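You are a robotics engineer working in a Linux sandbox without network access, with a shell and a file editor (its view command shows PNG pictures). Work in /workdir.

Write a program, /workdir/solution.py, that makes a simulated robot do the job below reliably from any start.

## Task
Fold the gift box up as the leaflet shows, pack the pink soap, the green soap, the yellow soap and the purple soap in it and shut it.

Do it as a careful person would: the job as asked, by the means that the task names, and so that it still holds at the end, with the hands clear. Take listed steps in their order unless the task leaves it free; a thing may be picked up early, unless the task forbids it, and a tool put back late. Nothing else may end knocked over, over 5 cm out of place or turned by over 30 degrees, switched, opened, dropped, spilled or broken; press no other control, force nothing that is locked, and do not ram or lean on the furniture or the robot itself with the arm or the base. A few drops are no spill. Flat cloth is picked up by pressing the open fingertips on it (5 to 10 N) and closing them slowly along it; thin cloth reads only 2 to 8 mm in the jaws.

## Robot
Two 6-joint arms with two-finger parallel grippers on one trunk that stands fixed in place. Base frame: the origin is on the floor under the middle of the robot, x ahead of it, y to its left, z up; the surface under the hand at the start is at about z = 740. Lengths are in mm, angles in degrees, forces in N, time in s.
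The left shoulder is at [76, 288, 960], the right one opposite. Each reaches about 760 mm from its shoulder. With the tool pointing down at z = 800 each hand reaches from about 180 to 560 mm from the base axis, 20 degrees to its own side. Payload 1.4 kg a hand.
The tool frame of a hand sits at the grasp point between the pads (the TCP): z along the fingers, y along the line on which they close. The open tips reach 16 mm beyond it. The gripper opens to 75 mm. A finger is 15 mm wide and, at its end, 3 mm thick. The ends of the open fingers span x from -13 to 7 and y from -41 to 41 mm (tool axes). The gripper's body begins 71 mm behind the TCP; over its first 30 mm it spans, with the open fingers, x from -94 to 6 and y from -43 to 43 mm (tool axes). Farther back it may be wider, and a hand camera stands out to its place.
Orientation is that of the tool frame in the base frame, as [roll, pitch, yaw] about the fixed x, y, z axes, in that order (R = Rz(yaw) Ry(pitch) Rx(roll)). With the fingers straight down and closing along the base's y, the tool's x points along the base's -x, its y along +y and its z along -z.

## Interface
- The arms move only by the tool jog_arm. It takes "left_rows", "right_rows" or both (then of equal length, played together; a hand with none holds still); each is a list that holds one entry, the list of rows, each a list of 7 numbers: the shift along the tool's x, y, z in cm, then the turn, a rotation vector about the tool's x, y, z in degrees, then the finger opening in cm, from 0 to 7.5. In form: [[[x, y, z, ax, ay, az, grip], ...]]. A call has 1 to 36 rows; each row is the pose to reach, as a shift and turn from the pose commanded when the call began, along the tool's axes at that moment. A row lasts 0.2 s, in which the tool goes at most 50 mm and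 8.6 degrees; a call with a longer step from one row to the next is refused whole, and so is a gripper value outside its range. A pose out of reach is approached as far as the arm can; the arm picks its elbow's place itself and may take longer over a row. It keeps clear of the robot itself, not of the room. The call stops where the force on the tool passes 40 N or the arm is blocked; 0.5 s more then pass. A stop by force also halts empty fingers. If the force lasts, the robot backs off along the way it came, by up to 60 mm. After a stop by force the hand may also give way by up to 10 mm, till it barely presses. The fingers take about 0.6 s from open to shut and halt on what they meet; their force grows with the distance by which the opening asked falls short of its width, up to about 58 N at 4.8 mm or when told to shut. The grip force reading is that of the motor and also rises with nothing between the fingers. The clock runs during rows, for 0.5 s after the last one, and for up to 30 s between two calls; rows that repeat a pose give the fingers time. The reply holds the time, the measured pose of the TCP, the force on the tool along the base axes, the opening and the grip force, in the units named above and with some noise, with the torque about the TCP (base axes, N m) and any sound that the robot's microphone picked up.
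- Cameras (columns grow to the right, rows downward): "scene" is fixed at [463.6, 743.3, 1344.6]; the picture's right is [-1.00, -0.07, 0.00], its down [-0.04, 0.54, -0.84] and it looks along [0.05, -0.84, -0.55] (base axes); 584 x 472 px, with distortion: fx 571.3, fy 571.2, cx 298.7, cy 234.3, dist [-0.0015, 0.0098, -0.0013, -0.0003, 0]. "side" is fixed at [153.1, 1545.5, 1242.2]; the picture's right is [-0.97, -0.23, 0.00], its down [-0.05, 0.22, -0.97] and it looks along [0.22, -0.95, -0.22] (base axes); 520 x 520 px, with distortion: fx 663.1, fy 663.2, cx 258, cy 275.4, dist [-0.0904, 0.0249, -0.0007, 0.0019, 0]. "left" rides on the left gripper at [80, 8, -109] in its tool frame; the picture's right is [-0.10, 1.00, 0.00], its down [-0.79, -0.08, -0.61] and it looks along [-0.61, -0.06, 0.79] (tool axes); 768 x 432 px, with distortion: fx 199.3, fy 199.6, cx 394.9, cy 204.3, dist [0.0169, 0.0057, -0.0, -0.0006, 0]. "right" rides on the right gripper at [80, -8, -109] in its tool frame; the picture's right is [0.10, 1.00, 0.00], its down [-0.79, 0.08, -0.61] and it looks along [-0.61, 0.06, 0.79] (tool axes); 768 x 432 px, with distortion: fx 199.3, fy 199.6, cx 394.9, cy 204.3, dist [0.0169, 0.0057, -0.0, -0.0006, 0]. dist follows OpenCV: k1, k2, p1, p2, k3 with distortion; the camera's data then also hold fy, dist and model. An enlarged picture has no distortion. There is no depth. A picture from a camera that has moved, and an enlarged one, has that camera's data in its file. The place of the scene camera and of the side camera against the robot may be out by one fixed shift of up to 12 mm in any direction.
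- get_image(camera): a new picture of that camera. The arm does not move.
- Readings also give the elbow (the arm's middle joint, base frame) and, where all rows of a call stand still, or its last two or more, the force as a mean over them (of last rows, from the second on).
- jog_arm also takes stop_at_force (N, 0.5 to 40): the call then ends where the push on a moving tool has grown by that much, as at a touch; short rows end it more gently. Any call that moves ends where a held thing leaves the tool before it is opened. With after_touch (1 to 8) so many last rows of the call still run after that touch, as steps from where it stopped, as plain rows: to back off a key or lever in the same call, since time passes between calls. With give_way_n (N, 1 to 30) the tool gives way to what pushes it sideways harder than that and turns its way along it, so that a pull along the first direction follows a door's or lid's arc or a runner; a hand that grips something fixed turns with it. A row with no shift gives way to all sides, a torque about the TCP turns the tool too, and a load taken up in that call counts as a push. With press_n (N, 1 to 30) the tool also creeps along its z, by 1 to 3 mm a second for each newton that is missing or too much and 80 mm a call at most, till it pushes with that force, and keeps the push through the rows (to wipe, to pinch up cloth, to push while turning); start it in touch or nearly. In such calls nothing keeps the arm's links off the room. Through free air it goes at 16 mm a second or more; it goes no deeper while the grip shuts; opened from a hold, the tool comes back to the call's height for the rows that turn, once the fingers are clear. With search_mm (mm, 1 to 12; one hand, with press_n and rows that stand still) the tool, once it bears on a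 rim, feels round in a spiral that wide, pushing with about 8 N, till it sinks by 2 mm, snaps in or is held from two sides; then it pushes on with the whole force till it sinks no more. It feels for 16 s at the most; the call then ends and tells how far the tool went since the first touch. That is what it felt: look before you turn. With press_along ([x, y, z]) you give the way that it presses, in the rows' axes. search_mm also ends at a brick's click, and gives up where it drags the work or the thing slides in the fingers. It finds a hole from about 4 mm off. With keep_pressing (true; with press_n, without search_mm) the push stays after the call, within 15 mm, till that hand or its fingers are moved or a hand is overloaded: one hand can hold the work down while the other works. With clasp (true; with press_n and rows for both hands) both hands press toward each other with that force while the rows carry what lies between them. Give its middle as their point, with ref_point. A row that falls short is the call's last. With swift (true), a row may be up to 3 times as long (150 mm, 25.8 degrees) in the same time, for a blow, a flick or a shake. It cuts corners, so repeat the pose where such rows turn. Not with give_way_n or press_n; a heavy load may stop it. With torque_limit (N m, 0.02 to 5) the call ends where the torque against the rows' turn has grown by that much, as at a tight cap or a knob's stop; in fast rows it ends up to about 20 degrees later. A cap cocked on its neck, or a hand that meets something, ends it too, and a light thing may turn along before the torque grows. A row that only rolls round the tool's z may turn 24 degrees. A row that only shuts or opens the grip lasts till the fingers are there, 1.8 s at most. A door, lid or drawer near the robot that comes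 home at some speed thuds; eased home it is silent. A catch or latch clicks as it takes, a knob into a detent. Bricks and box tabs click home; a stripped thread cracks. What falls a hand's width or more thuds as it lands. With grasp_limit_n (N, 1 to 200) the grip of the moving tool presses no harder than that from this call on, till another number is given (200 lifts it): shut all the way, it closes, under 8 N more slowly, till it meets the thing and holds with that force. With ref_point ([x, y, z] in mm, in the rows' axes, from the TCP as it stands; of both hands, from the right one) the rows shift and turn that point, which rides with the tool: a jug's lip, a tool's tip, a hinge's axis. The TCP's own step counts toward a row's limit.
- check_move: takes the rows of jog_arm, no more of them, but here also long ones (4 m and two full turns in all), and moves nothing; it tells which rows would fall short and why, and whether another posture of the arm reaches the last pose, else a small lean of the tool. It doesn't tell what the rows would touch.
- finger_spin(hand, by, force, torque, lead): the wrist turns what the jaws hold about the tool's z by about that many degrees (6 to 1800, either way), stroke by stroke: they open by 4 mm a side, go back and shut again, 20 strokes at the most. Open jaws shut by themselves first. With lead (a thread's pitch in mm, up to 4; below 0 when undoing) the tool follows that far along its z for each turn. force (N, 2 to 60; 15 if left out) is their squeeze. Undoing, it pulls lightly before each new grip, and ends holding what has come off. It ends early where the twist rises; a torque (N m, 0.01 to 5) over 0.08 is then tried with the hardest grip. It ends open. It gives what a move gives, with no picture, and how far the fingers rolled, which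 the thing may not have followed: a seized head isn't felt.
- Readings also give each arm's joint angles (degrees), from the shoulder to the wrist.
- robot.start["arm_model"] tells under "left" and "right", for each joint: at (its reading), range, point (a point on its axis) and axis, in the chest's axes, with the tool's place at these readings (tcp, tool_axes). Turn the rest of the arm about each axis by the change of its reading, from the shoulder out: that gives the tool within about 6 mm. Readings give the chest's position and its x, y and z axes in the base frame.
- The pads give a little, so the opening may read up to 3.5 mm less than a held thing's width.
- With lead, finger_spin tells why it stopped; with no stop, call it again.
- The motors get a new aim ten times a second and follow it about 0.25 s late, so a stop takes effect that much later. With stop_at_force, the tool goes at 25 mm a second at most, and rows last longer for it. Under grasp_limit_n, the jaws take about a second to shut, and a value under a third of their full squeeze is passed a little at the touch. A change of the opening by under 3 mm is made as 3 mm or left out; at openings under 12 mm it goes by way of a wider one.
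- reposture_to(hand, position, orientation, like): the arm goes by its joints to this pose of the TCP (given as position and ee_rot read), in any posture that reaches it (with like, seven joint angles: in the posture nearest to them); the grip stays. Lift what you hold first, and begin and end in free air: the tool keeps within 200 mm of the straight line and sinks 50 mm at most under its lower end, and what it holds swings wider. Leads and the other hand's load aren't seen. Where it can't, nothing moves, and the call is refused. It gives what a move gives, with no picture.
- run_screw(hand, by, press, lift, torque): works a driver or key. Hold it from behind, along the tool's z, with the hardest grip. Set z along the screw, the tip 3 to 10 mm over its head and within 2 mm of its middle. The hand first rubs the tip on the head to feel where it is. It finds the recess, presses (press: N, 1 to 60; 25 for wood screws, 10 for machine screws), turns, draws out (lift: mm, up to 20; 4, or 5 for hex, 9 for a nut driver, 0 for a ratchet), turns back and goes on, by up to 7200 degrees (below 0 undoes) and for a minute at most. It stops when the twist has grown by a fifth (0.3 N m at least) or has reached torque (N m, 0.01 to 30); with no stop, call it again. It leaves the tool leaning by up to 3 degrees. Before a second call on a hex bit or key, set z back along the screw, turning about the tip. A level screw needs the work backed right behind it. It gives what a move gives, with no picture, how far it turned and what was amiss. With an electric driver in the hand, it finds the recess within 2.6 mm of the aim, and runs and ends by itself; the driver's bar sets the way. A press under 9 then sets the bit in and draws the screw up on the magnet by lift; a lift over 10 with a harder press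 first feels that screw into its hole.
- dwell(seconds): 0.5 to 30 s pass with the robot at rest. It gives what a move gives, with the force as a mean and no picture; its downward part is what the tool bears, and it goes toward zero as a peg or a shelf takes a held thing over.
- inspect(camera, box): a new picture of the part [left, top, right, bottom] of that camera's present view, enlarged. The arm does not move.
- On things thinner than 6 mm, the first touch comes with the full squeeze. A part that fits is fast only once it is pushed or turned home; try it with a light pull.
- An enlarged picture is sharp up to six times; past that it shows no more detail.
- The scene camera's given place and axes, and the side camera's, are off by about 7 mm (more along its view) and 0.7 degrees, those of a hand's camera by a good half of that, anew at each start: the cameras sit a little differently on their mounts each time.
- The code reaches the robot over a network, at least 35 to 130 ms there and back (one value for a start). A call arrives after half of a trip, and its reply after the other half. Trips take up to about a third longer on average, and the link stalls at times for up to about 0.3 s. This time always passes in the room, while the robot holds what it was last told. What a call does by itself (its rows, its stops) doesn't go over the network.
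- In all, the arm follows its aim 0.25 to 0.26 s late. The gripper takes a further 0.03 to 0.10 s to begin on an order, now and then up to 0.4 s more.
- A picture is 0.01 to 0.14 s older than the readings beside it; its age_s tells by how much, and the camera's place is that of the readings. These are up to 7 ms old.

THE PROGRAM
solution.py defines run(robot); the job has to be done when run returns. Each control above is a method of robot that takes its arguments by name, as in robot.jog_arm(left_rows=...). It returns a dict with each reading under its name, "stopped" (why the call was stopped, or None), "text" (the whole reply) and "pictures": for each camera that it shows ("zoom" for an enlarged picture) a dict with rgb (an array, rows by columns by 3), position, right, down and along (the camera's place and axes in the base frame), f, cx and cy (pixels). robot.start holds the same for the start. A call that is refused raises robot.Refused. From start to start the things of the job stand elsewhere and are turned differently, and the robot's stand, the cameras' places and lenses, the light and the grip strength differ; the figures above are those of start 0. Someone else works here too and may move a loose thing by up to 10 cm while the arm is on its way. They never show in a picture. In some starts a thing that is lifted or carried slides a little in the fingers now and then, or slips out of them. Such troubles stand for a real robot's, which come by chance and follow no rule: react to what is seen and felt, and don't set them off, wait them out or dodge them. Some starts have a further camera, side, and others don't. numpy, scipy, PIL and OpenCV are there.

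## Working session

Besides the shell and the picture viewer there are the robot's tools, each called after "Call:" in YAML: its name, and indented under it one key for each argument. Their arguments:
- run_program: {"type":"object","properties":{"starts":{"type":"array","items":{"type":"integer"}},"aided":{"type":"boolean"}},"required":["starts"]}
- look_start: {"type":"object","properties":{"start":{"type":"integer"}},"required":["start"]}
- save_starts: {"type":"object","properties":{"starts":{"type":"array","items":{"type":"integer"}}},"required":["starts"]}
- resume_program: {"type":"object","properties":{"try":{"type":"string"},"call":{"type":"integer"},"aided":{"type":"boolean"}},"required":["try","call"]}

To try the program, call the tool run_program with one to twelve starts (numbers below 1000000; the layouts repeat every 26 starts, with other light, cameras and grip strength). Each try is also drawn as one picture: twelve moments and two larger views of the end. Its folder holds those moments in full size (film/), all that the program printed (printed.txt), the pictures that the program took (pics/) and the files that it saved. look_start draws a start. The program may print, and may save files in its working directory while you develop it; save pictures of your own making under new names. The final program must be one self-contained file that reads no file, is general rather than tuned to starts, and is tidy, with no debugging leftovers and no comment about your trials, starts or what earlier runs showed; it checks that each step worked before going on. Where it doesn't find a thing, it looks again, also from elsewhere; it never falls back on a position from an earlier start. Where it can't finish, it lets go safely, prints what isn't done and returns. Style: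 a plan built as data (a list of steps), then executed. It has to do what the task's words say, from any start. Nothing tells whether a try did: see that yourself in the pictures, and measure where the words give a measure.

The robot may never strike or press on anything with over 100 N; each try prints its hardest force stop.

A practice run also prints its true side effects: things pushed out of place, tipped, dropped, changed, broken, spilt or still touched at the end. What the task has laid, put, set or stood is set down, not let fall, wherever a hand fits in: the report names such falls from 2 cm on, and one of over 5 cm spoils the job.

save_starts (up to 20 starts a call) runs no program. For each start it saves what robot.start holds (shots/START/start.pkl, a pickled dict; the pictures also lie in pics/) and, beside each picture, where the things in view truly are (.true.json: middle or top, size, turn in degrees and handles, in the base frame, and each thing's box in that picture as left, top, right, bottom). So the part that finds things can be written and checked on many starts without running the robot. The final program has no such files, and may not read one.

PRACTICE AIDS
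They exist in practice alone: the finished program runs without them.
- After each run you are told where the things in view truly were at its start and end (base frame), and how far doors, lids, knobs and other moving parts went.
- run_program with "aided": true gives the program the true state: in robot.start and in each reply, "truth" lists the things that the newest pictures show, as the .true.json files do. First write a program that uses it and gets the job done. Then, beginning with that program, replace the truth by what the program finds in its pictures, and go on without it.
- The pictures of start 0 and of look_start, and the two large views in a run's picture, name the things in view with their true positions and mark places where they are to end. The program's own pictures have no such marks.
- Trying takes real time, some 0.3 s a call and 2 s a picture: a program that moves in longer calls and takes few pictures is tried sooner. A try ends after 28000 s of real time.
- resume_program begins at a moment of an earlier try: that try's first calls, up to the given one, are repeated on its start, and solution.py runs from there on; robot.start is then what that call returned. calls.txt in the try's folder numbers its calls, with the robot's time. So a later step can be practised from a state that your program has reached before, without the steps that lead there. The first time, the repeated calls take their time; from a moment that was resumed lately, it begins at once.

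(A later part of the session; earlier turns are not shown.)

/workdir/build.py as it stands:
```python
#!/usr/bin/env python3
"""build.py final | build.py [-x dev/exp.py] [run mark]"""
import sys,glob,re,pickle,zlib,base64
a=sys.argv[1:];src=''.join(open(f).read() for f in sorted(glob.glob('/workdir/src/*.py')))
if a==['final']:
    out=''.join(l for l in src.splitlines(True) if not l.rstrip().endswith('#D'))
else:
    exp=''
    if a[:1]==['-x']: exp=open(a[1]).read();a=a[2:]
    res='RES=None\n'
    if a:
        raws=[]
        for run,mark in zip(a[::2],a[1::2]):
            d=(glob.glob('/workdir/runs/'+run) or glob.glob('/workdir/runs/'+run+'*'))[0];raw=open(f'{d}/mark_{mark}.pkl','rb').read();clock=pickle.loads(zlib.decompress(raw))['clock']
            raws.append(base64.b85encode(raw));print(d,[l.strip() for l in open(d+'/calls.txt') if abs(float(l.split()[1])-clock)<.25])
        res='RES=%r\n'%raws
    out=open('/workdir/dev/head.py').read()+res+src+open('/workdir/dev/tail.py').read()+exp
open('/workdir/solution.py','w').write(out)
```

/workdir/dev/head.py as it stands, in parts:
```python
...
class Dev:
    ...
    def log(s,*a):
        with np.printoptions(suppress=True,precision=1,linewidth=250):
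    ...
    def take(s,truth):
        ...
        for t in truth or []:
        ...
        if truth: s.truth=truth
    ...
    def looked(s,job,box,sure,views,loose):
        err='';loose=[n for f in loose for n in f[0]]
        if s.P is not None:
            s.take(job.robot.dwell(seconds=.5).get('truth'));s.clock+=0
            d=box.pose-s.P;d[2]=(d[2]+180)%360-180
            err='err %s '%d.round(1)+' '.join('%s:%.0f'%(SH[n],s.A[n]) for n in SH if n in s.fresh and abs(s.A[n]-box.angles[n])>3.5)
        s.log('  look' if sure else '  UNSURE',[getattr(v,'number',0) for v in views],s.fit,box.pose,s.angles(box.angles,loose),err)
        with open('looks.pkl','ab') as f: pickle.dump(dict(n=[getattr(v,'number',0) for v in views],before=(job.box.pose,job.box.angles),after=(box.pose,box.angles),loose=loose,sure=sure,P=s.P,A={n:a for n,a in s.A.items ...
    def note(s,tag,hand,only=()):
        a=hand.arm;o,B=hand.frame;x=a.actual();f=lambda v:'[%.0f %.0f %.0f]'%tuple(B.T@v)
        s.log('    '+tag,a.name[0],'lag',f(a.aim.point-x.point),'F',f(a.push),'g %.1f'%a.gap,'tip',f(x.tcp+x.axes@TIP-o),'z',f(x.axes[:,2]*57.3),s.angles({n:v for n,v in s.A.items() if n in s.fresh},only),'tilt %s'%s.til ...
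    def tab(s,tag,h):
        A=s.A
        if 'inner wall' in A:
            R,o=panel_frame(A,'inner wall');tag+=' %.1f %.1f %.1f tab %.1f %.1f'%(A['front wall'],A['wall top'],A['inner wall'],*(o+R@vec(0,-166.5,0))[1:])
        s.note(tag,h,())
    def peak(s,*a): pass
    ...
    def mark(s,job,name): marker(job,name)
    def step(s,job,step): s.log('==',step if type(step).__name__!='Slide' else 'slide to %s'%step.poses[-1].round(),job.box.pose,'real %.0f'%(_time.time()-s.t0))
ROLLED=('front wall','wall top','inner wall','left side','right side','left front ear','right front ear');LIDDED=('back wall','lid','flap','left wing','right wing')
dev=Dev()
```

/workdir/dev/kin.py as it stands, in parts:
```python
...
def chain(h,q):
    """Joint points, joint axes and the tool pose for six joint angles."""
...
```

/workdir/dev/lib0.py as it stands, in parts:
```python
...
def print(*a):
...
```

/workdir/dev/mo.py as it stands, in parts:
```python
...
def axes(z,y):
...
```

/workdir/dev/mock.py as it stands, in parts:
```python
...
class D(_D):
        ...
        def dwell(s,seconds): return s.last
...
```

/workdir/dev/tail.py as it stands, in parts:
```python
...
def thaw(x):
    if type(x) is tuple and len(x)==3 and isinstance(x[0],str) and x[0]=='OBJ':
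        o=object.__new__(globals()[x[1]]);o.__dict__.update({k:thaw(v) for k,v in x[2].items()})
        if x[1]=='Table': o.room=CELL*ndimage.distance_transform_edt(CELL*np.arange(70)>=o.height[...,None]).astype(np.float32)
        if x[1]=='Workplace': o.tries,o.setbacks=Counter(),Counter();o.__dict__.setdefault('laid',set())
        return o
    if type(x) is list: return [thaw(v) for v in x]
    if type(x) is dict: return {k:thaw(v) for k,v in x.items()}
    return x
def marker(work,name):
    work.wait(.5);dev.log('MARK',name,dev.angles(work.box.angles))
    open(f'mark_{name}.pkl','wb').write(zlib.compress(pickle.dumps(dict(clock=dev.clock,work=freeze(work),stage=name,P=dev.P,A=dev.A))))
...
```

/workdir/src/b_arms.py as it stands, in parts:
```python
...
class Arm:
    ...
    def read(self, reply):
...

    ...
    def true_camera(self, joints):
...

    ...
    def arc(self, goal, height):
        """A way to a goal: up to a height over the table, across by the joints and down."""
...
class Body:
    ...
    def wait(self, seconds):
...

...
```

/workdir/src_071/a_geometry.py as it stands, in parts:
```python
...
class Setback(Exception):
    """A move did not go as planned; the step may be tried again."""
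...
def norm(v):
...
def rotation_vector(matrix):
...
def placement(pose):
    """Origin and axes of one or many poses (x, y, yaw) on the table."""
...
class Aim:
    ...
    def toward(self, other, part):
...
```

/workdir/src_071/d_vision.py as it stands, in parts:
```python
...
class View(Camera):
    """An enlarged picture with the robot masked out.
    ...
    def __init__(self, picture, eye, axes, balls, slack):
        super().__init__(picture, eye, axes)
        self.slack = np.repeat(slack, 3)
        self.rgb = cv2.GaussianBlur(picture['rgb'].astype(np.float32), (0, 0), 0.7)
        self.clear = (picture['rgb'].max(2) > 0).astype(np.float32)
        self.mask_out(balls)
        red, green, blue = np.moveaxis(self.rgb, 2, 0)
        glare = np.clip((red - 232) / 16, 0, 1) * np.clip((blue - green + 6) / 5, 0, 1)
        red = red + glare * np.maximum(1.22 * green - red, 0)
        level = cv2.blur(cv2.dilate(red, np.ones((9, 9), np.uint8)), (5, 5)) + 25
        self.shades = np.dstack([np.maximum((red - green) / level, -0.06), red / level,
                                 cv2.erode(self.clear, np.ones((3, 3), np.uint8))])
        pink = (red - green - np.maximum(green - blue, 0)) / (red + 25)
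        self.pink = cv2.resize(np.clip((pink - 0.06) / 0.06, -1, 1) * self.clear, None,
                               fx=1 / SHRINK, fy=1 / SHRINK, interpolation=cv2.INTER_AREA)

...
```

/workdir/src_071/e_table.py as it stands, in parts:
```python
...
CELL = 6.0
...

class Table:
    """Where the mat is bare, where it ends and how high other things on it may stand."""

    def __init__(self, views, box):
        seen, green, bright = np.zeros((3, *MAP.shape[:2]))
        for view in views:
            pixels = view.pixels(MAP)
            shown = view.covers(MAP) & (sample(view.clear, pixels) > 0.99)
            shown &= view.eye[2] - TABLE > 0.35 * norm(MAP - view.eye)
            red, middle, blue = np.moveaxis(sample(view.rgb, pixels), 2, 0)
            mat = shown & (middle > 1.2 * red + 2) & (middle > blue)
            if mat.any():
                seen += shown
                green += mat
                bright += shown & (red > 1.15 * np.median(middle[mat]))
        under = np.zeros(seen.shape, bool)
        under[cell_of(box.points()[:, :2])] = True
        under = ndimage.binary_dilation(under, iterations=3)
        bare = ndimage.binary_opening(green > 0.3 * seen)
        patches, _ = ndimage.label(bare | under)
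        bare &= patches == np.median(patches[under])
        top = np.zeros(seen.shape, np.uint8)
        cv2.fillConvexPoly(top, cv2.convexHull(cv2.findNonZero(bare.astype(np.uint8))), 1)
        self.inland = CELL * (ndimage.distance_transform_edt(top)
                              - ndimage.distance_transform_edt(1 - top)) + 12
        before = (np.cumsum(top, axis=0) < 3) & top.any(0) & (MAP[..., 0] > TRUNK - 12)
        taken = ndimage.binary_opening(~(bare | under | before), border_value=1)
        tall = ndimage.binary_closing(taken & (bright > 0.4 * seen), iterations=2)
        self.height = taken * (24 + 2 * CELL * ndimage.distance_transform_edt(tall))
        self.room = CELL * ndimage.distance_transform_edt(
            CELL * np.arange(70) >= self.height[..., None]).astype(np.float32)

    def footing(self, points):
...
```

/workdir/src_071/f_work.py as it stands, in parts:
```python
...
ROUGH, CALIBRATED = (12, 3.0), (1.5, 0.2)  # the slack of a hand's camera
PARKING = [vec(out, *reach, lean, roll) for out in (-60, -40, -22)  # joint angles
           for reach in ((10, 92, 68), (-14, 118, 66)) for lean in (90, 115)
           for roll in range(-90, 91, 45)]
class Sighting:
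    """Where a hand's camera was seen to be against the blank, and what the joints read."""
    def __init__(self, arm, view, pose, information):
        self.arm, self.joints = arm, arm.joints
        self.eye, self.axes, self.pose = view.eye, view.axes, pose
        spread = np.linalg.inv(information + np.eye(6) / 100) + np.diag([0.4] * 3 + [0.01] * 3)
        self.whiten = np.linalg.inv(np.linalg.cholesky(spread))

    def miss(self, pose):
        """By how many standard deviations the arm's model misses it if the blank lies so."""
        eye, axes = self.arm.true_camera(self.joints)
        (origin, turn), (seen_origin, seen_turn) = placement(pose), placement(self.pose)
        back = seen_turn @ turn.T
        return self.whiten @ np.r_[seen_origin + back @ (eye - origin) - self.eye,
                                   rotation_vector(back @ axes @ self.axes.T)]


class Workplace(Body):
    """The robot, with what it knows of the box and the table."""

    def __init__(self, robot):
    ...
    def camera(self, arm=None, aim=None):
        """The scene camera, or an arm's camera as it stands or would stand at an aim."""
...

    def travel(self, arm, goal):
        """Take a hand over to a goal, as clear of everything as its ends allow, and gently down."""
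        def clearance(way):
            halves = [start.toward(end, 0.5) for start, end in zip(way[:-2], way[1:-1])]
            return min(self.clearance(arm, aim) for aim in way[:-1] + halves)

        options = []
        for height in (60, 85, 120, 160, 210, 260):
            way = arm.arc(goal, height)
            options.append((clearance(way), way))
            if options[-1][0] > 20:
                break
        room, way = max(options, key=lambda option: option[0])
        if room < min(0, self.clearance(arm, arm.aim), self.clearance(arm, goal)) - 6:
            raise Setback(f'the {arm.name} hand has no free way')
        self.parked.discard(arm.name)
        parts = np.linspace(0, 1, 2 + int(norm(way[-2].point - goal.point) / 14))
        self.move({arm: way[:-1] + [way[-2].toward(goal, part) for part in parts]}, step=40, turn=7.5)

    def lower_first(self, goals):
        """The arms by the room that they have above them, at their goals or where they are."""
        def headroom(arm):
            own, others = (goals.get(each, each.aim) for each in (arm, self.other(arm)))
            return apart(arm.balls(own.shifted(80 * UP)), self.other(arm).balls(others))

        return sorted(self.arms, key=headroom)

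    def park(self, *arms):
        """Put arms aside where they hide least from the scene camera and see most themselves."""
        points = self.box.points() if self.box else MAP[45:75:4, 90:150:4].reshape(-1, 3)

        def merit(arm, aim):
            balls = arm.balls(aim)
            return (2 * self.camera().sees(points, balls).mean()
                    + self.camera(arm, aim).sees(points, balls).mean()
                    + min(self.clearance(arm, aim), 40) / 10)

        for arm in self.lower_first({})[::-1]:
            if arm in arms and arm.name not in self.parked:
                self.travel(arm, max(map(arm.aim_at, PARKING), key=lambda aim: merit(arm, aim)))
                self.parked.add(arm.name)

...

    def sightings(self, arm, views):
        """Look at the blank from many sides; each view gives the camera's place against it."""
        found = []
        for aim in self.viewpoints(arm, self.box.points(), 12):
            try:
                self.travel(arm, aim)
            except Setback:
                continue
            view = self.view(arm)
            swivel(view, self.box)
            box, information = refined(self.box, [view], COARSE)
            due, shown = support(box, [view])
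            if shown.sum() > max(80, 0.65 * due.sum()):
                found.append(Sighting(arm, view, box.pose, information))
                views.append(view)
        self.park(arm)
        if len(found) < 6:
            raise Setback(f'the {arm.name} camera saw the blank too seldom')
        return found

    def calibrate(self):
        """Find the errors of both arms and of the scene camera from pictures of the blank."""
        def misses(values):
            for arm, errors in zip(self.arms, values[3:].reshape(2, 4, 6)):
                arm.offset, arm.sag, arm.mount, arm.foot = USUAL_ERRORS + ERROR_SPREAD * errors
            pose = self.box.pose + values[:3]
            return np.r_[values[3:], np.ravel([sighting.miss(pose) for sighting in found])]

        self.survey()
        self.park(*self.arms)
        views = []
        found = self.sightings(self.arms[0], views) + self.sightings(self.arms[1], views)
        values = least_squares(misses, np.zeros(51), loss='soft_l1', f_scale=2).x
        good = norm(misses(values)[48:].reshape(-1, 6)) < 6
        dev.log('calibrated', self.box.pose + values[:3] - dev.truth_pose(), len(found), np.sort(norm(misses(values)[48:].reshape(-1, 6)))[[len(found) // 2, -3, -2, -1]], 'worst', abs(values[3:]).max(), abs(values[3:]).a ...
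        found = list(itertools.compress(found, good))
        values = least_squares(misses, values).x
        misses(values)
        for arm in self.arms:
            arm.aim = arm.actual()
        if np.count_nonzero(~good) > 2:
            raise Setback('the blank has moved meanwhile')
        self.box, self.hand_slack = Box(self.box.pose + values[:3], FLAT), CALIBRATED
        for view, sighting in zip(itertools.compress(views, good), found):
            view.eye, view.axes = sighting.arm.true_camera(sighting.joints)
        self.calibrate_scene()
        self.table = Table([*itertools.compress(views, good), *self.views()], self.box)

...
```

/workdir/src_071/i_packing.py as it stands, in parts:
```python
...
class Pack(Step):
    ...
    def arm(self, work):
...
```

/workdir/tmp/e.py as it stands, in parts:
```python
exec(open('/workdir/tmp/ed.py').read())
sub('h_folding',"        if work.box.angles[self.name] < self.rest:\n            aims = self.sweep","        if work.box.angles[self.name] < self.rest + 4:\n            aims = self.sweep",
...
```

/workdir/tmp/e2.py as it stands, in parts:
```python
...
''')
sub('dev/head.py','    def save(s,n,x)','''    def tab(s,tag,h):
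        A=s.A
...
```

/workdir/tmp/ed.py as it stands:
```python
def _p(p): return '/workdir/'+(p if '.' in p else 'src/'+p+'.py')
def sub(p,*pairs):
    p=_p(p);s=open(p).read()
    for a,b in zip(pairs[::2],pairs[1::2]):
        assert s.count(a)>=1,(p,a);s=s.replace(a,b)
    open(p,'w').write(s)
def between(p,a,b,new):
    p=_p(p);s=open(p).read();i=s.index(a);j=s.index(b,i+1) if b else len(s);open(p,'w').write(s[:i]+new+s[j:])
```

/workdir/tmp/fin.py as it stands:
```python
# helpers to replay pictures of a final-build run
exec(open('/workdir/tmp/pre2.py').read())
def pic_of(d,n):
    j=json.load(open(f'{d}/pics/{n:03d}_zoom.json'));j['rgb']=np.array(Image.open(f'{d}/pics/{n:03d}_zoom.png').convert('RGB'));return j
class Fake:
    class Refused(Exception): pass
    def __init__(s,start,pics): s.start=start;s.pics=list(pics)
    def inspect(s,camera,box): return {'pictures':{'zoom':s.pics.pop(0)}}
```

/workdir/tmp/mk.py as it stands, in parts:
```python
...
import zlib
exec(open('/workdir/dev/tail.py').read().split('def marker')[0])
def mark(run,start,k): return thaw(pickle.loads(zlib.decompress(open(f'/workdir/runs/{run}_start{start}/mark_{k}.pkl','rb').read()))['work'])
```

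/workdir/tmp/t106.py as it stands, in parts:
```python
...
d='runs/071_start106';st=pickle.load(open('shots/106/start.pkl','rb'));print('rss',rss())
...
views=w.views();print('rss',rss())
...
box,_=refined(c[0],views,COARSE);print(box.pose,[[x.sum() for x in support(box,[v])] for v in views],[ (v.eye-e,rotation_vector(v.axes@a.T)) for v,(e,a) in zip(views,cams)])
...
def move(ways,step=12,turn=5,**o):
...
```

```bash
cd /workdir && cat > tmp/e1.py <<'E'
exec(open('/workdir/tmp/ed.py').read())
sub('e_table',"""                bright += shown & (red > 1.15 * np.median(middle[mat]))
""","""                bright += shown & (red > 1.15 * np.median(middle[mat])) & (red > 0.8 * blue)
""","""        self.room = CELL * ndimage.distance_transform_edt(
            CELL * np.arange(70) >= self.height[..., None]).astype(np.float32)
""","""        self.room = room_round(self.height)
""","""class Table:
""",'''def room_round(heights):
    """For each cell and layer of the map, how far it is from things of these heights."""
    layers = CELL * np.arange(70, dtype=np.float32)
    room = np.full((*heights.shape, len(layers)), np.inf, np.float32)
    for level in layers[layers < heights.max()]:
        across = CELL * ndimage.distance_transform_edt(heights <= level).astype(np.float32)
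        np.minimum(room, np.hypot(across[..., None], np.maximum(layers - level, 0)), out=room)
    return room


class Table:
''')
sub('d_vision',"""        self.slack = np.repeat(slack, 3)
""","""        self.picture, self.balls, self.slack = picture, balls, np.repeat(slack, 3)
""")
sub('f_work',"""        self.eye, self.axes, self.pose = view.eye, view.axes, pose
""","""        self.picture, self.balls = view.picture, view.balls
        self.eye, self.axes, self.pose = view.eye, view.axes, pose
""","""                                   rotation_vector(back @ axes @ self.axes.T)]
""",'''                                   rotation_vector(back @ axes @ self.axes.T)]

    def view(self):
        """The picture, from where the arm's model now puts the camera."""
        return View(self.picture, *self.arm.true_camera(self.joints), self.balls, CALIBRATED)
''',"def sightings(self, arm, views):","def sightings(self, arm):","""                views.append(view)
""","","""        views = []
        found = self.sightings(self.arms[0], views) + self.sightings(self.arms[1], views)
""","""        found = self.sightings(self.arms[0]) + self.sightings(self.arms[1])
""","""        for view, sighting in zip(itertools.compress(views, good), found):
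            view.eye, view.axes = sighting.arm.true_camera(sighting.joints)
""","","Table([*itertools.compress(views, good), *self.views()], self.box)","Table(itertools.chain(map(Sighting.view, found), self.views()), self.box)")
between('f_work',"    def travel(self, arm, goal):","    def lower_first",'''    def route(self, arm, goal):
        """A way over to a goal that is as clear of everything as its ends allow, or None."""
        def clearance(way):
            halves = [start.toward(end, 0.5) for start, end in zip(way[:-2], way[1:-1])]
            return min(self.clearance(arm, aim) for aim in way[:-1] + halves)

        options = []
        for height in (60, 85, 120, 160, 210, 260):
            way = arm.arc(goal, height)
            options.append((clearance(way), way))
            if options[-1][0] > 20:
                break
        room, way = max(options, key=lambda option: option[0])
        return way if room > min(0, self.clearance(arm, arm.aim), self.clearance(arm, goal)) - 6 else None

    def travel(self, arm, *goals):
        """Take a hand over to the first goal to which it has a free way, and gently down."""
        way = next(filter(None, (self.route(arm, goal) for goal in goals)), None)
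        if not way:
            raise Setback(f'the {arm.name} hand has no free way')
        self.parked.discard(arm.name)
        *way, goal = way
        parts = np.linspace(0, 1, 2 + int(norm(way[-1].point - goal.point) / 14))
        self.move({arm: way + [way[-1].toward(goal, part) for part in parts]}, step=40, turn=7.5)

''')
sub('f_work',"""                self.travel(arm, max(map(arm.aim_at, PARKING), key=lambda aim: merit(arm, aim)))
""","""                self.travel(arm, *sorted(map(arm.aim_at, PARKING), key=lambda aim: -merit(arm, aim))[:30])
""")
sub('dev/head.py',"            s.take(job.robot.dwell(seconds=.5).get('truth'));s.clock+=0\n","",
"'tilt %s'%s.tilt if s.tilt else '')","'tilt %s'%s.tilt if s.tilt else '',s.shift(hand))",
"    def tab(s,tag,h):","""    def shift(s,hand):
        if s.P is None or 'P' not in s.fresh: return ''
        p=hand.work.box.pose;d=s.P-p;v=placement(p)[1].T@np.r_[d[:2],0];return 'box %.0f %.0f %.0f'%(v[0],v[1],(d[2]+180)%360-180)
    def tab(s,tag,h):""","s.note(tag,h,())","s.note(tag,h,ROLLED[3:])",
"LIDDED=('back wall','lid','flap','left wing','right wing')","LIDDED=('back wall','lid','flap','left wing','right wing','left side','right side','left back ear','right back ear')",
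"s.log('==',step","import resource;s.log('==',step","'real %.0f'%(_time.time()-s.t0)","'real %.0f'%(_time.time()-s.t0),'MB',resource.getrusage(0).ru_maxrss//1024")
sub('dev/tail.py',"work.wait(.5);","","o.room=CELL*ndimage.distance_transform_edt(CELL*np.arange(70)>=o.height[...,None]).astype(np.float32)","o.room=room_round(o.height)")
E
python3 tmp/e1.py && python3 tmp/t106.py 2>&1 | tail -24; cat tmp/pre2.py
```

```text
rss 131
rss 174
[array([390. ,  74. , -63.6]), array([390. ,  74. , -63.6]), array([390. ,  75. , -63.6]), array([390. ,  75. , -63.6])] [2173, 2173, 2172, 2172]
[391.1  76.3 -64.4] [[np.float64(409.0), np.float64(403.0)], [np.float64(327.0), np.float64(265.0)], [np.float64(392.0), np.float64(300.0)]] [(array([-3.9,  4.6, 10. ]), array([-0. , -0.4, -0.5])), (array([  7.9, -11.2,  -9. ]), array([ 2. ,  0.2, -0. ])), (array([ 3.5, -2.6, -2.9]), array([0.8, 0.3, 0.3]))]
rss 196
left [32.9 19.5 88.  72.5 90.2 33. ] 112.0 12.0
right [16.  13.4 89.5 77.2 89.7 16.1] 102.15815187169255 10.76976898396157
moved left [-39.9   9.9  92.5  67.6  90.3 -45. ]
moved right [-22.   10.   92.5  67.6  90.5 -45.1]
[-60.  10.  92.  68.  90. -90.] -273 143
[-60.  10.  92.  68. 115. -90.] -347 143
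[-60. -14. 118.  66.  90. -90.] -493 143
[-60. -14. 118.  66. 115. -90.] -567 143
[-40.  10.  92.  68.  90. -90.] 112 142
[-40.  10.  92.  68. 115. -90.] 112 142
[-40. -14. 118.  66.  90. -90.] -146 142
[-40. -14. 118.  66. 115. -90.] -209 142
[-22.  10.  92.  68.  90. -90.] 112 119
[-22.  10.  92.  68. 115. -90.] 112 141
[-22. -14. 118.  66.  90. -90.] 112 141
[-22. -14. 118.  66. 115. -90.] 64 141
327.8157336281319
import glob,pickle,json,time,sys
class _D:
    def __getattr__(s,n): return lambda *a,**k:None
dev=_D()
for f in sorted(glob.glob('/workdir/src/[a-y]_*.py')): exec(compile(open(f).read(),f,'exec'))
np.set_printoptions(suppress=True,precision=1,linewidth=200)
sys.path.insert(0,'/workdir')
from tools_m import montage
from PIL import Image
def overlay(view,box,k=1):
    im=(255*(np.clip(view.rgb,0,255)/255)**.8).astype(np.uint8);im[view.clear<.5]=im[view.clear<.5]//2+np.array([0,0,70],np.uint8)
    im=cv2.resize(im,None,fx=k,fy=k)
    f=view.edges(box.panels(),EVERY_EDGE,1.6,3) if box is not None else None
    if f:
        for u,c in zip(view.pixels(f[1]),f[-1]): cv2.circle(im,tuple(np.round((u+.5)*k-.5).astype(int)),1,(0,255,0) if c>.55 else (255,0,0),-1)
    return Image.fromarray(im)
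def truebox(truth):
    TN={'lid flap':'flap','right lid wing':'right wing','left lid wing':'left wing'}
    A={TN.get(t['name'][9:],t['name'][9:]):t['now'] for t in truth if 'now' in t and t['name'].startswith('gift')}
    P=[vec(*t['centre'][:2],t['yaw']) for t in truth if t['name']=='gift box']
    return Box(P[0] if P else None,A)
def loadview(d,n):
    v=pickle.load(open(f'{d}/v{n:03d}.pkl','rb'));pic={**v['pic'],'rgb':cv2.imdecode(v['pic']['rgb'],1)}
    w=View(pic,v['eye'],v['axes'],v['balls'],v['slack']);w.meta=v;w.raw=pic['rgb'];return w
def hist(d):
    f=open(d+'/hist.pkl','rb');o=[]
    while 1:
        try:o.append(pickle.load(f))
        except EOFError:return o
def start_of(d): return pickle.load(open('/workdir/shots/%d/start.pkl'%(int(d.split('start')[1].split('_')[0].strip('/'))%26),'rb'))
TRUE={0:(457,23,77),1:(432,251,0),2:(391,85,-64),3:(444,163,23),4:(421,198,48),5:(440,179,-9),6:(402,166,21),7:(490,179,-90),8:(437,77,-89),9:(417,64,5),10:(470,127,79),11:(577,180,41),12:(432,240,-13),13:(454,32,5),14:(505,203,132),15:(499,68,-8),16:(532,185,-67),17:(481,248,95),18:(452,226,32),19:(477,80,-42),20:(494,29,-27),21:(415,97,-96),22:(401,130,-90),23:(475,98,102),24:(502,113,-23),25:(475,129,-21)}
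```

View /workdir/tmp/o.png

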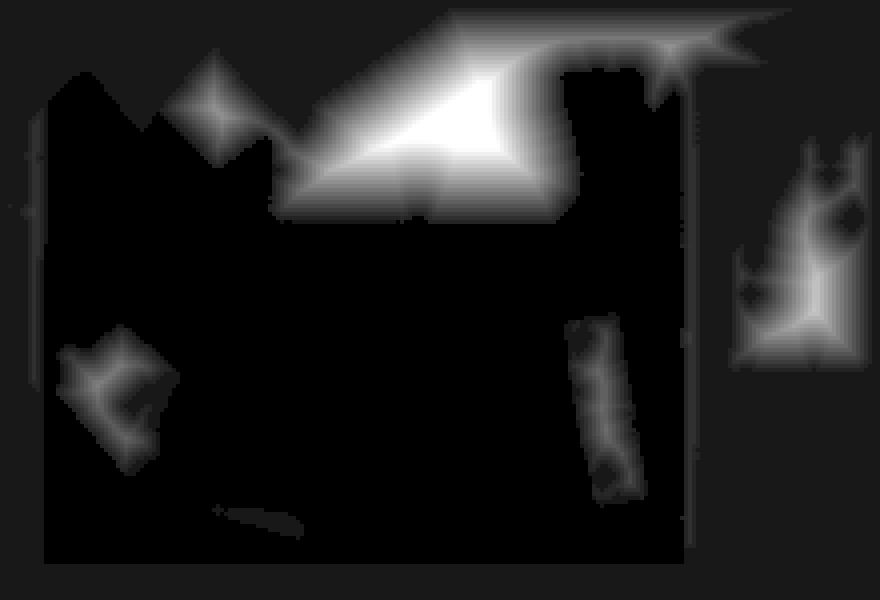

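```bash
cd /workdir && export OMP_NUM_THREADS=1 OPENBLAS_NUM_THREADS=1; cp dev/mock.py tmp/mockm.py; cat >> tmp/mockm.py <<'E'
import resource;print('MB',resource.getrusage(0).ru_maxrss//1024)
E
(python3 tmp/mockm.py 7 & python3 tmp/mockm.py 23; wait) 2>&1 | cut -c1-250; free -m; ps aux --sort=-rss | head -5 | cut -c1-200; df -h /tmp /workdir | cat
```

```text
23 (475, 98, 102) >449,131,102 Pil >409,131,22 Pil Earl Earl Earl >349,131,-7 Earl Frrl Rorl Lol Pil >489,51,52 Pil Pil >449,-28,22 Earl Barl pi-40,-16 gr-15,21 ye17,-17 pu41,21 Shrl | 30s cpu 853s robot
MB 315
7 (490, 179, -90) Pil >437,217,-109 Pil Ealr >397,217,-39 Earl Earl >437,217,10 Earl Frrl >377,137,-9 Rorl Lol Pil >517,117,60 Pil Pil >357,137,0 Earl Barl pi-40,-17 gr-15,21 ye17,-17 pu40,21 Shrl | 35s cpu 886s robot
MB 289
               total        used        free      shared  buff/cache   available
Mem:            3987         412        3362          13         493        3575
Swap:              0           0           0
USER       PID %CPU %MEM    VSZ   RSS TTY      STAT START   TIME COMMAND
root         1  0.3  0.3  67524 15396 ?        S<Ll Dec30   4:59 /process_api --firecracker-init --addr 0.0.0.0:2024 --max-ws-buffer-size 32768 --block-local-connections --log-vsock-port 5002 --contro
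agent    17477  0.0  0.1   7112  4232 ?        R    20:15   0:00 ps aux --sort=-rss
agent      446  0.0  0.0   6296  3672 ?        Ss   Dec30   0:01 bash /dev/fd/3
Filesystem      Size  Used Avail Use% Mounted on
/dev/vda        252G   15G   67G  19% /
/dev/vda        252G   15G   67G  19% /
```

```bash
cd /workdir && ./build.py && cp -r src src_072
```

```text
(no output)
```

Call:
run_program:
  starts: [127,109,110,111,105,106]
  aided: true

```text
start 127: the program ran to its end; ended at 1263 s after 956 calls; force stops 0; side effects: none; picture: runs/073_start127/film.png
truly, at the start (base frame, mm): gift box middle [475.0, 98.0, 741.0], turned 102.0 degrees; soap middle [557.0, -265.0, 754.0], turned -111.0 degrees; gift box inside top [473.0, 97.0, 743.0], turned 102.0 degrees; soap middle [494.0, -240.0, 754.0], turned -71.0 degrees; soap middle [430.0, -216.0, 754.0], turned -31.0 degrees; soap middle [367.0, -192.0, 754.0], turned 9.0 degrees; gift box lid flap middle [238.0, 46.0, 741.0], turned to -0.0 degrees (shut 90.0, open 0.0); gift box lid middle [312.0, 62.0, 741.0], turned to -0.0 degrees (shut 90.0, open 0.0); gift box right lid wing middle [288.0, 159.0, 741.0], turned to 0.0 degrees (shut 90.0, open 0.0); gift box left lid wing middle [330.0, -36.0, 741.0], turned to 0.0 degrees (shut 90.0, open 0.0); gift box back wall middle [391.0, 79.0, 741.0], turned to -0.0 degrees (shut 90.0, open 0.0); gift box right back ear middle [368.0, 187.0, 741.0], turned to 0.0 degrees (shut 90.0, open 0.0); soap tray middle [462.0, -228.0, 745.0], turned 69.0 degrees; gift box left back ear middle [415.0, -28.0, 741.0], turned to 0.0 degrees (shut 90.0, open 0.0); gift box right side middle [451.0, 206.0, 741.0], turned to 0.0 degrees (shut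 90.0, open 0.0); gift box left side middle [498.0, -11.0, 741.0], turned to -0.0 degrees (shut 90.0, open 0.0)
truly, at the end (base frame, mm): gift box middle [482.0, -20.0, 741.0], turned 28.0 degrees; soap middle [453.0, -54.0, 753.0], turned -103.0 degrees; gift box inside top [481.0, -19.0, 743.0], turned 28.0 degrees; soap middle [459.0, -11.0, 753.0], turned 122.0 degrees; soap middle [505.0, -30.0, 753.0], turned 147.0 degrees; soap middle [508.0, 15.0, 753.0], turned 177.0 degrees; washcloth middle [476.0, 517.0, 761.0], its own corners [[522.0, 461.0, 743.0], [434.0, 521.0, 743.0], [405.0, 631.0, 749.0], [601.0, 521.0, 745.0]], 40% lying open; wing nut middle [561.0, -550.0, 758.0], turned 180.0 degrees; wing nut middle [561.0, -500.0, 758.0], turned 180.0 degrees; wing nut middle [561.0, -450.0, 758.0], turned 180.0 degrees; wing nut middle [561.0, -400.0, 758.0], turned 180.0 degrees; soap tray middle [461.0, -228.0, 745.0], turned 69.0 degrees
truly, parts that move: gift box lid flap turns from 90 (shut) to 0 (open) degrees: -0 at the start, -0 to 126.7 on the way, 85.5 at the end; gift box lid turns from 90 (shut) to 0 (open) degrees: -0 at the start, -0.2 to 94.1 on the way, 94.1 at the end; gift box right lid wing turns from 90 (shut) to 0 (open) degrees: 0 at the start, 0 to 160.2 on the way, 90.8 at the end; gift box left lid wing turns from 90 (shut) to 0 (open) degrees: 0 at the start, 0 to 160.7 on the way, 90.9 at the end; gift box back wall turns from 90 (shut) to 0 (open) degrees: -0 at the start, -0.8 to 90.6 on the way, 87.5 at the end; gift box right back ear turns from 90 (shut) to 0 (open) degrees: 0 at the start, -8 to 155.2 on the way, 89.4 at the end; gift box left back ear turns from 90 (shut) to 0 (open) degrees: 0 at the start, -6.1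 to 161.2 on the way, 89.4 at the end; gift box right side turns from 90 (shut) to 0 (open) degrees: 0 at the start, 0 to 138.4 on the way, 89.6 at the end

start 109: the program ran to its end; ended at 1129 s after 860 calls; force stops 0; side effects: none; picture: runs/073_start109/film.png
truly, at the start (base frame, mm): gift box middle [440.0, 179.0, 741.0], turned -9.0 degrees; soap middle [283.0, -105.0, 754.0], turned 69.0 degrees; gift box inside top [441.0, 180.0, 743.0], turned -9.0 degrees; soap middle [347.0, -129.0, 754.0], turned 109.0 degrees; soap middle [410.0, -153.0, 754.0], turned 149.0 degrees; soap middle [474.0, -177.0, 754.0], turned -171.0 degrees; gift box left front ear middle [317.0, 111.0, 741.0], turned to -0.0 degrees (shut 90.0, open 0.0); soap tray middle [378.0, -141.0, 745.0], turned -111.0 degrees; gift box left side middle [331.0, 197.0, 741.0], turned to -0.0 degrees (shut 90.0, open 0.0); gift box front wall middle [426.0, 94.0, 741.0], turned to -0.0 degrees (shut 90.0, open 0.0); gift box wall top middle [422.0, 67.0, 741.0], turned to -0.0 degrees (shut 90.0, open 0.0); gift box inner wall middle [417.0, 41.0, 741.0], turned to -0.0 degrees (shut 90.0, open 0.0); gift box left back ear middle [345.0, 281.0, 741.0], turned to 0.0 degrees (shut 90.0, open 0.0); gift box back wall middle [454.0, 263.0, 741.0], turned to -0.0 degrees (shut 90.0, open 0.0); wing nut middle [511.0, -350.0, 758.0], turned 180.0 degrees; gift box right front ear middle [535.0, 74.0, 741.0], turned to -0.0 degrees (shut 90.0, open 0.0)
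truly, at the end (base frame, mm): gift box middle [439.0, 38.0, 741.0], turned 22.0 degrees; soap middle [408.0, 9.0, 753.0], turned 101.0 degrees; gift box inside top [438.0, 40.0, 743.0], turned 22.0 degrees; soap middle [415.0, 53.0, 753.0], turned -135.0 degrees; soap middle [462.0, 30.0, 753.0], turned -49.0 degrees; soap middle [468.0, 77.0, 753.0], turned -45.0 degrees; wing nut middle [511.0, -450.0, 758.0], turned 180.0 degrees; wing nut middle [511.0, -400.0, 758.0], turned 180.0 degrees; wing nut middle [511.0, -500.0, 758.0], turned 180.0 degrees; wing nut middle [511.0, -350.0, 758.0], turned 180.0 degrees; washcloth middle [426.0, 567.0, 761.0], its own corners [[472.0, 511.0, 743.0], [384.0, 571.0, 743.0], [355.0, 681.0, 749.0], [551.0, 571.0, 745.0]], 40% lying open; parts holder middle [629.0, -425.0, 750.0], turned -90.0 degrees; long wall middle [659.0, -450.0, 773.0], turned 180.0 degrees; short wall middle [659.0, -400.0, 773.0], turned 180.0 degrees; long wall middle [659.0, -500.0, 773.0], turned 180.0 degrees; short wall middle [659.0, -350.0, 773.0], turned 180.0 degrees
truly, parts that move: gift box left front ear turns from 90 (shut) to 0 (open) degrees: -0 at the start, -0 to 145.4 on the way, 89.6 at the end; gift box left side turns from 90 (shut) to 0 (open) degrees: -0 at the start, -0 to 133.8 on the way, 89.6 at the end; gift box front wall turns from 90 (shut) to 0 (open) degrees: -0 at the start, -0.3 to 90.6 on the way, 89.4 at the end; gift box wall top turns from 90 (shut) to 0 (open) degrees: -0 at the start, -0.3 to 93.2 on the way, 91.3 at the end; gift box inner wall turns from 90 (shut) to 0 (open) degrees: -0 at the start, -0 to 111.7 on the way, 87.9 at the end; gift box left back ear turns from 90 (shut) to 0 (open) degrees: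 0 at the start, 0 to 156.7 on the way, 89.4 at the end; gift box back wall turns from 90 (shut) to 0 (open) degrees: -0 at the start, -0.4 to 90.5 on the way, 87.5 at the end; gift box right front ear turns from 90 (shut) to 0 (open) degrees: -0 at the start, -8.7 to 140.5 on the way, 89.6 at the end

start 110: the program ran to its end; ended at 1232 s after 872 calls; force stops 0; side effects: none; picture: runs/073_start110/film.png
truly, at the start (base frame, mm): gift box middle [402.0, 166.0, 741.0], turned 21.0 degrees; soap middle [367.0, -309.0, 754.0], turned 171.0 degrees; gift box inside top [402.0, 167.0, 743.0], turned 21.0 degrees; soap middle [378.0, -241.0, 754.0], turned -149.0 degrees; soap middle [388.0, -174.0, 754.0], turned -109.0 degrees; soap middle [398.0, -107.0, 754.0], turned -69.0 degrees; gift box left front ear middle [331.0, 44.0, 741.0], turned to -0.0 degrees (shut 90.0, open 0.0); gift box left side middle [299.0, 125.0, 741.0], turned to -0.0 degrees (shut 90.0, open 0.0); gift box front wall middle [433.0, 86.0, 741.0], turned to -0.0 degrees (shut 90.0, open 0.0); gift box wall top middle [443.0, 60.0, 741.0], turned to -0.0 degrees (shut 90.0, open 0.0); soap tray middle [383.0, -208.0, 745.0], turned -9.0 degrees; gift box left back ear middle [268.0, 205.0, 741.0], turned to 0.0 degrees (shut 90.0, open 0.0); gift box inner wall middle [453.0, 35.0, 741.0], turned to -0.0 degrees (shut 90.0, open 0.0); wing nut middle [511.0, -350.0, 758.0], turned 180.0 degrees; gift box back wall middle [371.0, 246.0, 741.0], turned to -0.0 degrees (shut 90.0, open 0.0); wing nut middle [511.0, -400.0, 758.0], turned 180.0 degrees
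truly, at the end (base frame, mm): gift box middle [428.0, 54.0, 741.0], turned 17.0 degrees; soap middle [396.0, 24.0, 753.0], turned -1.0 degrees; gift box inside top [428.0, 56.0, 743.0], turned 17.0 degrees; soap middle [405.0, 73.0, 753.0], turned -83.0 degrees; soap middle [447.0, 44.0, 753.0], turned -112.0 degrees; soap middle [462.0, 85.0, 753.0], turned 93.0 degrees; washcloth middle [426.0, 567.0, 761.0], its own corners [[472.0, 511.0, 743.0], [384.0, 571.0, 743.0], [355.0, 681.0, 749.0], [551.0, 571.0, 745.0]], 40% lying open; wing nut middle [511.0, -450.0, 758.0], turned 180.0 degrees; wing nut middle [511.0, -500.0, 758.0], turned 180.0 degrees; wing nut middle [511.0, -400.0, 758.0], turned 180.0 degrees; wing nut middle [511.0, -350.0, 758.0], turned 180.0 degrees; soap tray middle [382.0, -208.0, 745.0], turned -9.0 degrees; parts holder middle [629.0, -425.0, 750.0], turned -90.0 degrees; long wall middle [659.0, -450.0, 773.0], turned 180.0 degrees; long wall middle [659.0, -500.0, 773.0], turned 180.0 degrees; short wall middle [659.0, -400.0, 773.0], turned 180.0 degrees
truly, parts that move: gift box left front ear turns from 90 (shut) to 0 (open) degrees: -0 at the start, -7.6 to 145.3 on the way, 89.6 at the end; gift box left side turns from 90 (shut) to 0 (open) degrees: -0 at the start, -0 to 138.2 on the way, 89.4 at the end; gift box front wall turns from 90 (shut) to 0 (open) degrees: -0 at the start, -0.1 to 90.7 on the way, 89.4 at the end; gift box wall top turns from 90 (shut) to 0 (open) degrees: -0 at the start, -0.3 to 92.9 on the way, 90.7 at the end; gift box left back ear turns from 90 (shut) to 0 (open) degrees: 0 at the start, -7.6 to 158.3 on the way, 89.4 at the end; gift box inner wall turns from 90 (shut) to 0 (open) degrees: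 -0 at the start, -0 to 110.4 on the way, 88.5 at the end; gift box back wall turns from 90 (shut) to 0 (open) degrees: -0 at the start, -0.8 to 90.5 on the way, 87.5 at the end; gift box lid flap turns from 90 (shut) to 0 (open) degrees: 0 at the start, 0 to 125.8 on the way, 85.4 at the end

start 111: the program ran to its end; ended at 1263 s after 810 calls; force stops 0; side effects: none; picture: runs/073_start111/film.png
truly, at the start (base frame, mm): gift box middle [490.0, 179.0, 741.0], turned -90.0 degrees; soap middle [404.0, -28.0, 754.0], turned -24.0 degrees; gift box inside top [491.0, 179.0, 743.0], turned -90.0 degrees; soap middle [376.0, -90.0, 754.0], turned 16.0 degrees; soap middle [348.0, -152.0, 754.0], turned 56.0 degrees; soap middle [320.0, -214.0, 754.0], turned 96.0 degrees; soap tray middle [362.0, -121.0, 745.0], turned 156.0 degrees; gift box inner wall middle [350.0, 179.0, 741.0], turned to -0.0 degrees (shut 90.0, open 0.0); gift box right front ear middle [402.0, 69.0, 741.0], turned to -0.0 degrees (shut 90.0, open 0.0); gift box wall top middle [377.0, 179.0, 741.0], turned to -0.0 degrees (shut 90.0, open 0.0); gift box front wall middle [404.0, 179.0, 741.0], turned to -0.0 degrees (shut 90.0, open 0.0); wing nut middle [561.0, -300.0, 758.0], turned 180.0 degrees; wing nut middle [561.0, -350.0, 758.0], turned 180.0 degrees; gift box right side middle [490.0, 68.0, 741.0], turned to -0.0 degrees (shut 90.0, open 0.0); gift box left front ear middle [402.0, 290.0, 741.0], turned to -0.0 degrees (shut 90.0, open 0.0); wing nut middle [561.0, -400.0, 758.0], turned 180.0 degrees
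truly, at the end (base frame, mm): gift box middle [425.0, 193.0, 742.0], turned -117.0 degrees; soap middle [404.0, -28.0, 754.0], turned -24.0 degrees; gift box inside top [427.0, 192.0, 743.0], turned -117.0 degrees; soap middle [376.0, -90.0, 754.0], turned 16.0 degrees; soap middle [348.0, -152.0, 754.0], turned 56.0 degrees; soap middle [320.0, -214.0, 754.0], turned 96.0 degrees; gift box wall top middle [344.0, 233.0, 783.0], turned to 40.0 degrees (shut 90.0, open 0.0); gift box inner wall middle [364.0, 223.0, 793.0], turned to 69.9 degrees (shut 90.0, open 0.0); gift box left front ear middle [397.0, 276.0, 770.0], turned to 81.2 degrees (shut 90.0, open 0.0); gift box front wall middle [357.0, 227.0, 761.0], turned to 51.9 degrees (shut 90.0, open 0.0); gift box right front ear middle [342.0, 165.0, 770.0], turned to 82.0 degrees (shut 90.0, open 0.0); gift box left side middle [465.0, 273.0, 765.0], turned to 81.6 degrees (shut 90.0, open 0.0); wing nut middle [561.0, -450.0, 758.0], turned 180.0 degrees; wing nut middle [561.0, -400.0, 758.0], turned 180.0 degrees; wing nut middle [561.0, -350.0, 758.0], turned 180.0 degrees; gift box right side middle [385.0, 112.0, 765.0], turned to 81.3 degrees (shut 90.0, open 0.0)
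truly, parts that move: gift box inner wall turns from 90 (shut) to 0 (open) degrees: -0 at the start, -0 to 122.8 on the way, 69.9 at the end; gift box right front ear turns from 90 (shut) to 0 (open) degrees: -0 at the start, -6.5 to 142.4 on the way, 82 at the end; gift box wall top turns from 90 (shut) to 0 (open) degrees: -0 at the start, -0.3 to 75.5 on the way, 40 at the end; gift box front wall turns from 90 (shut) to 0 (open) degrees: -0 at the start, -0.4 to 90.7 on the way, 51.9 at the end; gift box right side turns from 90 (shut) to 0 (open) degrees: -0 at the start, -0 to 137.7 on the way, 81.3 at the end; gift box left front ear turns from 90 (shut) to 0 (open) degrees: -0 at the start, -2.6 to 139.6 on the way, 81.2 at the end; gift box left side turns from 90 (shut) to 0 (open) degrees: -0 at the start, -0 to 135.7 on the way, 81.6 at the end; gift box left back ear turns from 90 (shut) to 0 (open) degrees: 0 at the start, -2.6 to 157.9 on the way, 87.9 at the end
Stopped: it did not work to roll the front wall over the ears. Not done: roll the front wall over the ears, click the tabs into their slots, fold the left wing up, fold the right wing up, fold the flap up, fold the right back ear in, raise the back wall, pack the pink soap, pack the green soap, pack the yellow soap, pack the purple soap, shut the lid

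start 105: the program ran to its end; ended at 1303 s after 882 calls; force stops 0; side effects: none; picture: runs/073_start105/film.png
truly, at the start (base frame, mm): gift box middle [432.0, 251.0, 741.0], turned 0.0 degrees; soap middle [350.0, -82.0, 754.0], turned 108.0 degrees; gift box inside top [432.0, 252.0, 743.0], turned 0.0 degrees; soap middle [414.0, -61.0, 754.0], turned 148.0 degrees; soap middle [479.0, -39.0, 754.0], turned -172.0 degrees; soap middle [543.0, -18.0, 754.0], turned -132.0 degrees; gift box left front ear middle [321.0, 164.0, 741.0], turned to -0.0 degrees (shut 90.0, open 0.0); wing nut middle [511.0, -400.0, 758.0], turned 180.0 degrees; gift box left side middle [321.0, 251.0, 741.0], turned to -0.0 degrees (shut 90.0, open 0.0); wing nut middle [511.0, -350.0, 758.0], turned 180.0 degrees; gift box wall top middle [431.0, 138.0, 741.0], turned to -0.0 degrees (shut 90.0, open 0.0); gift box front wall middle [431.0, 165.0, 741.0], turned to -0.0 degrees (shut 90.0, open 0.0); gift box inner wall middle [431.0, 111.0, 741.0], turned to -0.0 degrees (shut 90.0, open 0.0); wing nut middle [511.0, -300.0, 758.0], turned 180.0 degrees; gift box left back ear middle [322.0, 337.0, 741.0], turned to 0.0 degrees (shut 90.0, open 0.0); wing nut middle [511.0, -250.0, 758.0], turned 180.0 degrees
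truly, at the end (base frame, mm): gift box middle [403.0, 105.0, 741.0], turned 16.0 degrees; soap middle [369.0, 75.0, 753.0], turned -106.0 degrees; gift box inside top [403.0, 107.0, 743.0], turned 16.0 degrees; soap middle [382.0, 120.0, 753.0], turned -81.0 degrees; soap middle [422.0, 92.0, 753.0], turned -27.0 degrees; soap middle [437.0, 136.0, 753.0], turned -37.0 degrees; wing nut middle [511.0, -400.0, 758.0], turned 180.0 degrees; wing nut middle [511.0, -350.0, 758.0], turned 180.0 degrees; wing nut middle [511.0, -300.0, 758.0], turned 180.0 degrees; washcloth middle [426.0, 667.0, 761.0], its own corners [[472.0, 611.0, 743.0], [384.0, 671.0, 743.0], [355.0, 781.0, 749.0], [551.0, 671.0, 745.0]], 40% lying open; wing nut middle [511.0, -250.0, 758.0], turned 180.0 degrees; gift box right back ear middle [445.0, 177.0, 766.0], turned to 89.4 degrees (shut 90.0, open 0.0); gift box back wall middle [386.0, 165.0, 766.0], turned to 87.5 degrees (shut 90.0, open 0.0); long wall middle [659.0, -400.0, 773.0], turned 180.0 degrees; long wall middle [659.0, -350.0, 773.0], turned 180.0 degrees; parts holder middle [629.0, -325.0, 750.0], turned -90.0 degrees
truly, parts that move: gift box left front ear turns from 90 (shut) to 0 (open) degrees: -0 at the start, -6.4 to 143.9 on the way, 89.6 at the end; gift box left side turns from 90 (shut) to 0 (open) degrees: -0 at the start, -0 to 137.6 on the way, 89.7 at the end; gift box wall top turns from 90 (shut) to 0 (open) degrees: -0 at the start, -0.3 to 95.4 on the way, 92.4 at the end; gift box front wall turns from 90 (shut) to 0 (open) degrees: -0 at the start, -0.1 to 90.7 on the way, 89.4 at the end; gift box inner wall turns from 90 (shut) to 0 (open) degrees: -0 at the start, -0 to 108.4 on the way, 86.8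 at the end; gift box left back ear turns from 90 (shut) to 0 (open) degrees: 0 at the start, -6.4 to 154.8 on the way, 89.4 at the end; gift box left lid wing turns from 90 (shut) to 0 (open) degrees: 0 at the start, 0 to 154 on the way, 87.9 at the end; gift box back wall turns from 90 (shut) to 0 (open) degrees: -0 at the start, -0.3 to 90.5 on the way, 87.5 at the end

start 106: the program ran to its end; ended at 1347 s after 957 calls; force stops 1, the hardest at 40 N; side effects: none; picture: runs/073_start106/film.png
truly, at the start (base frame, mm): gift box middle [391.0, 85.0, 741.0], turned -64.0 degrees; soap middle [281.0, -158.0, 754.0], turned 100.0 degrees; gift box inside top [392.0, 86.0, 743.0], turned -64.0 degrees; soap middle [348.0, -146.0, 754.0], turned 140.0 degrees; soap middle [415.0, -134.0, 754.0], turned 180.0 degrees; soap middle [482.0, -123.0, 754.0], turned -140.0 degrees; gift box front wall middle [313.0, 48.0, 741.0], turned to -0.0 degrees (shut 90.0, open 0.0); gift box left front ear middle [264.0, 146.0, 741.0], turned to -0.0 degrees (shut 90.0, open 0.0); gift box wall top middle [289.0, 36.0, 741.0], turned to -0.0 degrees (shut 90.0, open 0.0); gift box left side middle [343.0, 185.0, 741.0], turned to -0.0 degrees (shut 90.0, open 0.0); gift box inner wall middle [264.0, 24.0, 741.0], turned to -0.0 degrees (shut 90.0, open 0.0); soap tray middle [382.0, -140.0, 745.0], turned -80.0 degrees; gift box back wall middle [468.0, 122.0, 741.0], turned to -0.0 degrees (shut 90.0, open 0.0); gift box left back ear middle [419.0, 221.0, 741.0], turned to 0.0 degrees (shut 90.0, open 0.0); gift box right front ear middle [360.0, -53.0, 741.0], turned to -0.0 degrees (shut 90.0, open 0.0); gift box right side middle [439.0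, -15.0, 741.0], turned to -0.0 degrees (shut 90.0, open 0.0)
truly, at the end (base frame, mm): gift box middle [444.0, -30.0, 741.0], turned 47.0 degrees; soap middle [425.0, -71.0, 753.0], turned 166.0 degrees; gift box inside top [443.0, -29.0, 743.0], turned 47.0 degrees; soap middle [415.0, -24.0, 753.0], turned -49.0 degrees; soap middle [467.0, -30.0, 753.0], turned 7.0 degrees; soap middle [457.0, 18.0, 753.0], turned 36.0 degrees; washcloth middle [376.0, 567.0, 761.0], its own corners [[422.0, 511.0, 743.0], [334.0, 571.0, 743.0], [305.0, 681.0, 749.0], [501.0, 571.0, 745.0]], 40% lying open; wing nut middle [461.0, -500.0, 758.0], turned 180.0 degrees; wing nut middle [461.0, -450.0, 758.0], turned 180.0 degrees; wing nut middle [461.0, -400.0, 758.0], turned 180.0 degrees; wing nut middle [461.0, -350.0, 758.0], turned 180.0 degrees; long wall middle [609.0, -500.0, 773.0], turned 180.0 degrees; long wall middle [609.0, -450.0, 773.0], turned 180.0 degrees; parts holder middle [579.0, -425.0, 750.0], turned -90.0 degrees; short wall middle [609.0, -400.0, 773.0], turned 180.0 degrees; short wall middle [609.0, -350.0, 773.0], turned 180.0 degrees
truly, parts that move: gift box front wall turns from 90 (shut) to 0 (open) degrees: -0 at the start, -0.2 to 90.8 on the way, 89.4 at the end; gift box left front ear turns from 90 (shut) to 0 (open) degrees: -0 at the start, -2.9 to 144.8 on the way, 89.6 at the end; gift box wall top turns from 90 (shut) to 0 (open) degrees: -0 at the start, -0.2 to 90.3 on the way, 87.6 at the end; gift box left side turns from 90 (shut) to 0 (open) degrees: -0 at the start, -0 to 135.9 on the way, 89.4 at the end; gift box inner wall turns from 90 (shut) to 0 (open) degrees: -0 at the start, -0 to 119.2 on the way, 91.5 at the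 end; gift box back wall turns from 90 (shut) to 0 (open) degrees: -0 at the start, -0.8 to 90.5 on the way, 50.9 at the end; gift box left back ear turns from 90 (shut) to 0 (open) degrees: 0 at the start, -2.9 to 155.5 on the way, 88.8 at the end; gift box right front ear turns from 90 (shut) to 0 (open) degrees: -0 at the start, -6.1 to 145.8 on the way, 89.6 at the end
Stopped: it did not work to shut the lid. Not done: shut the lid
```

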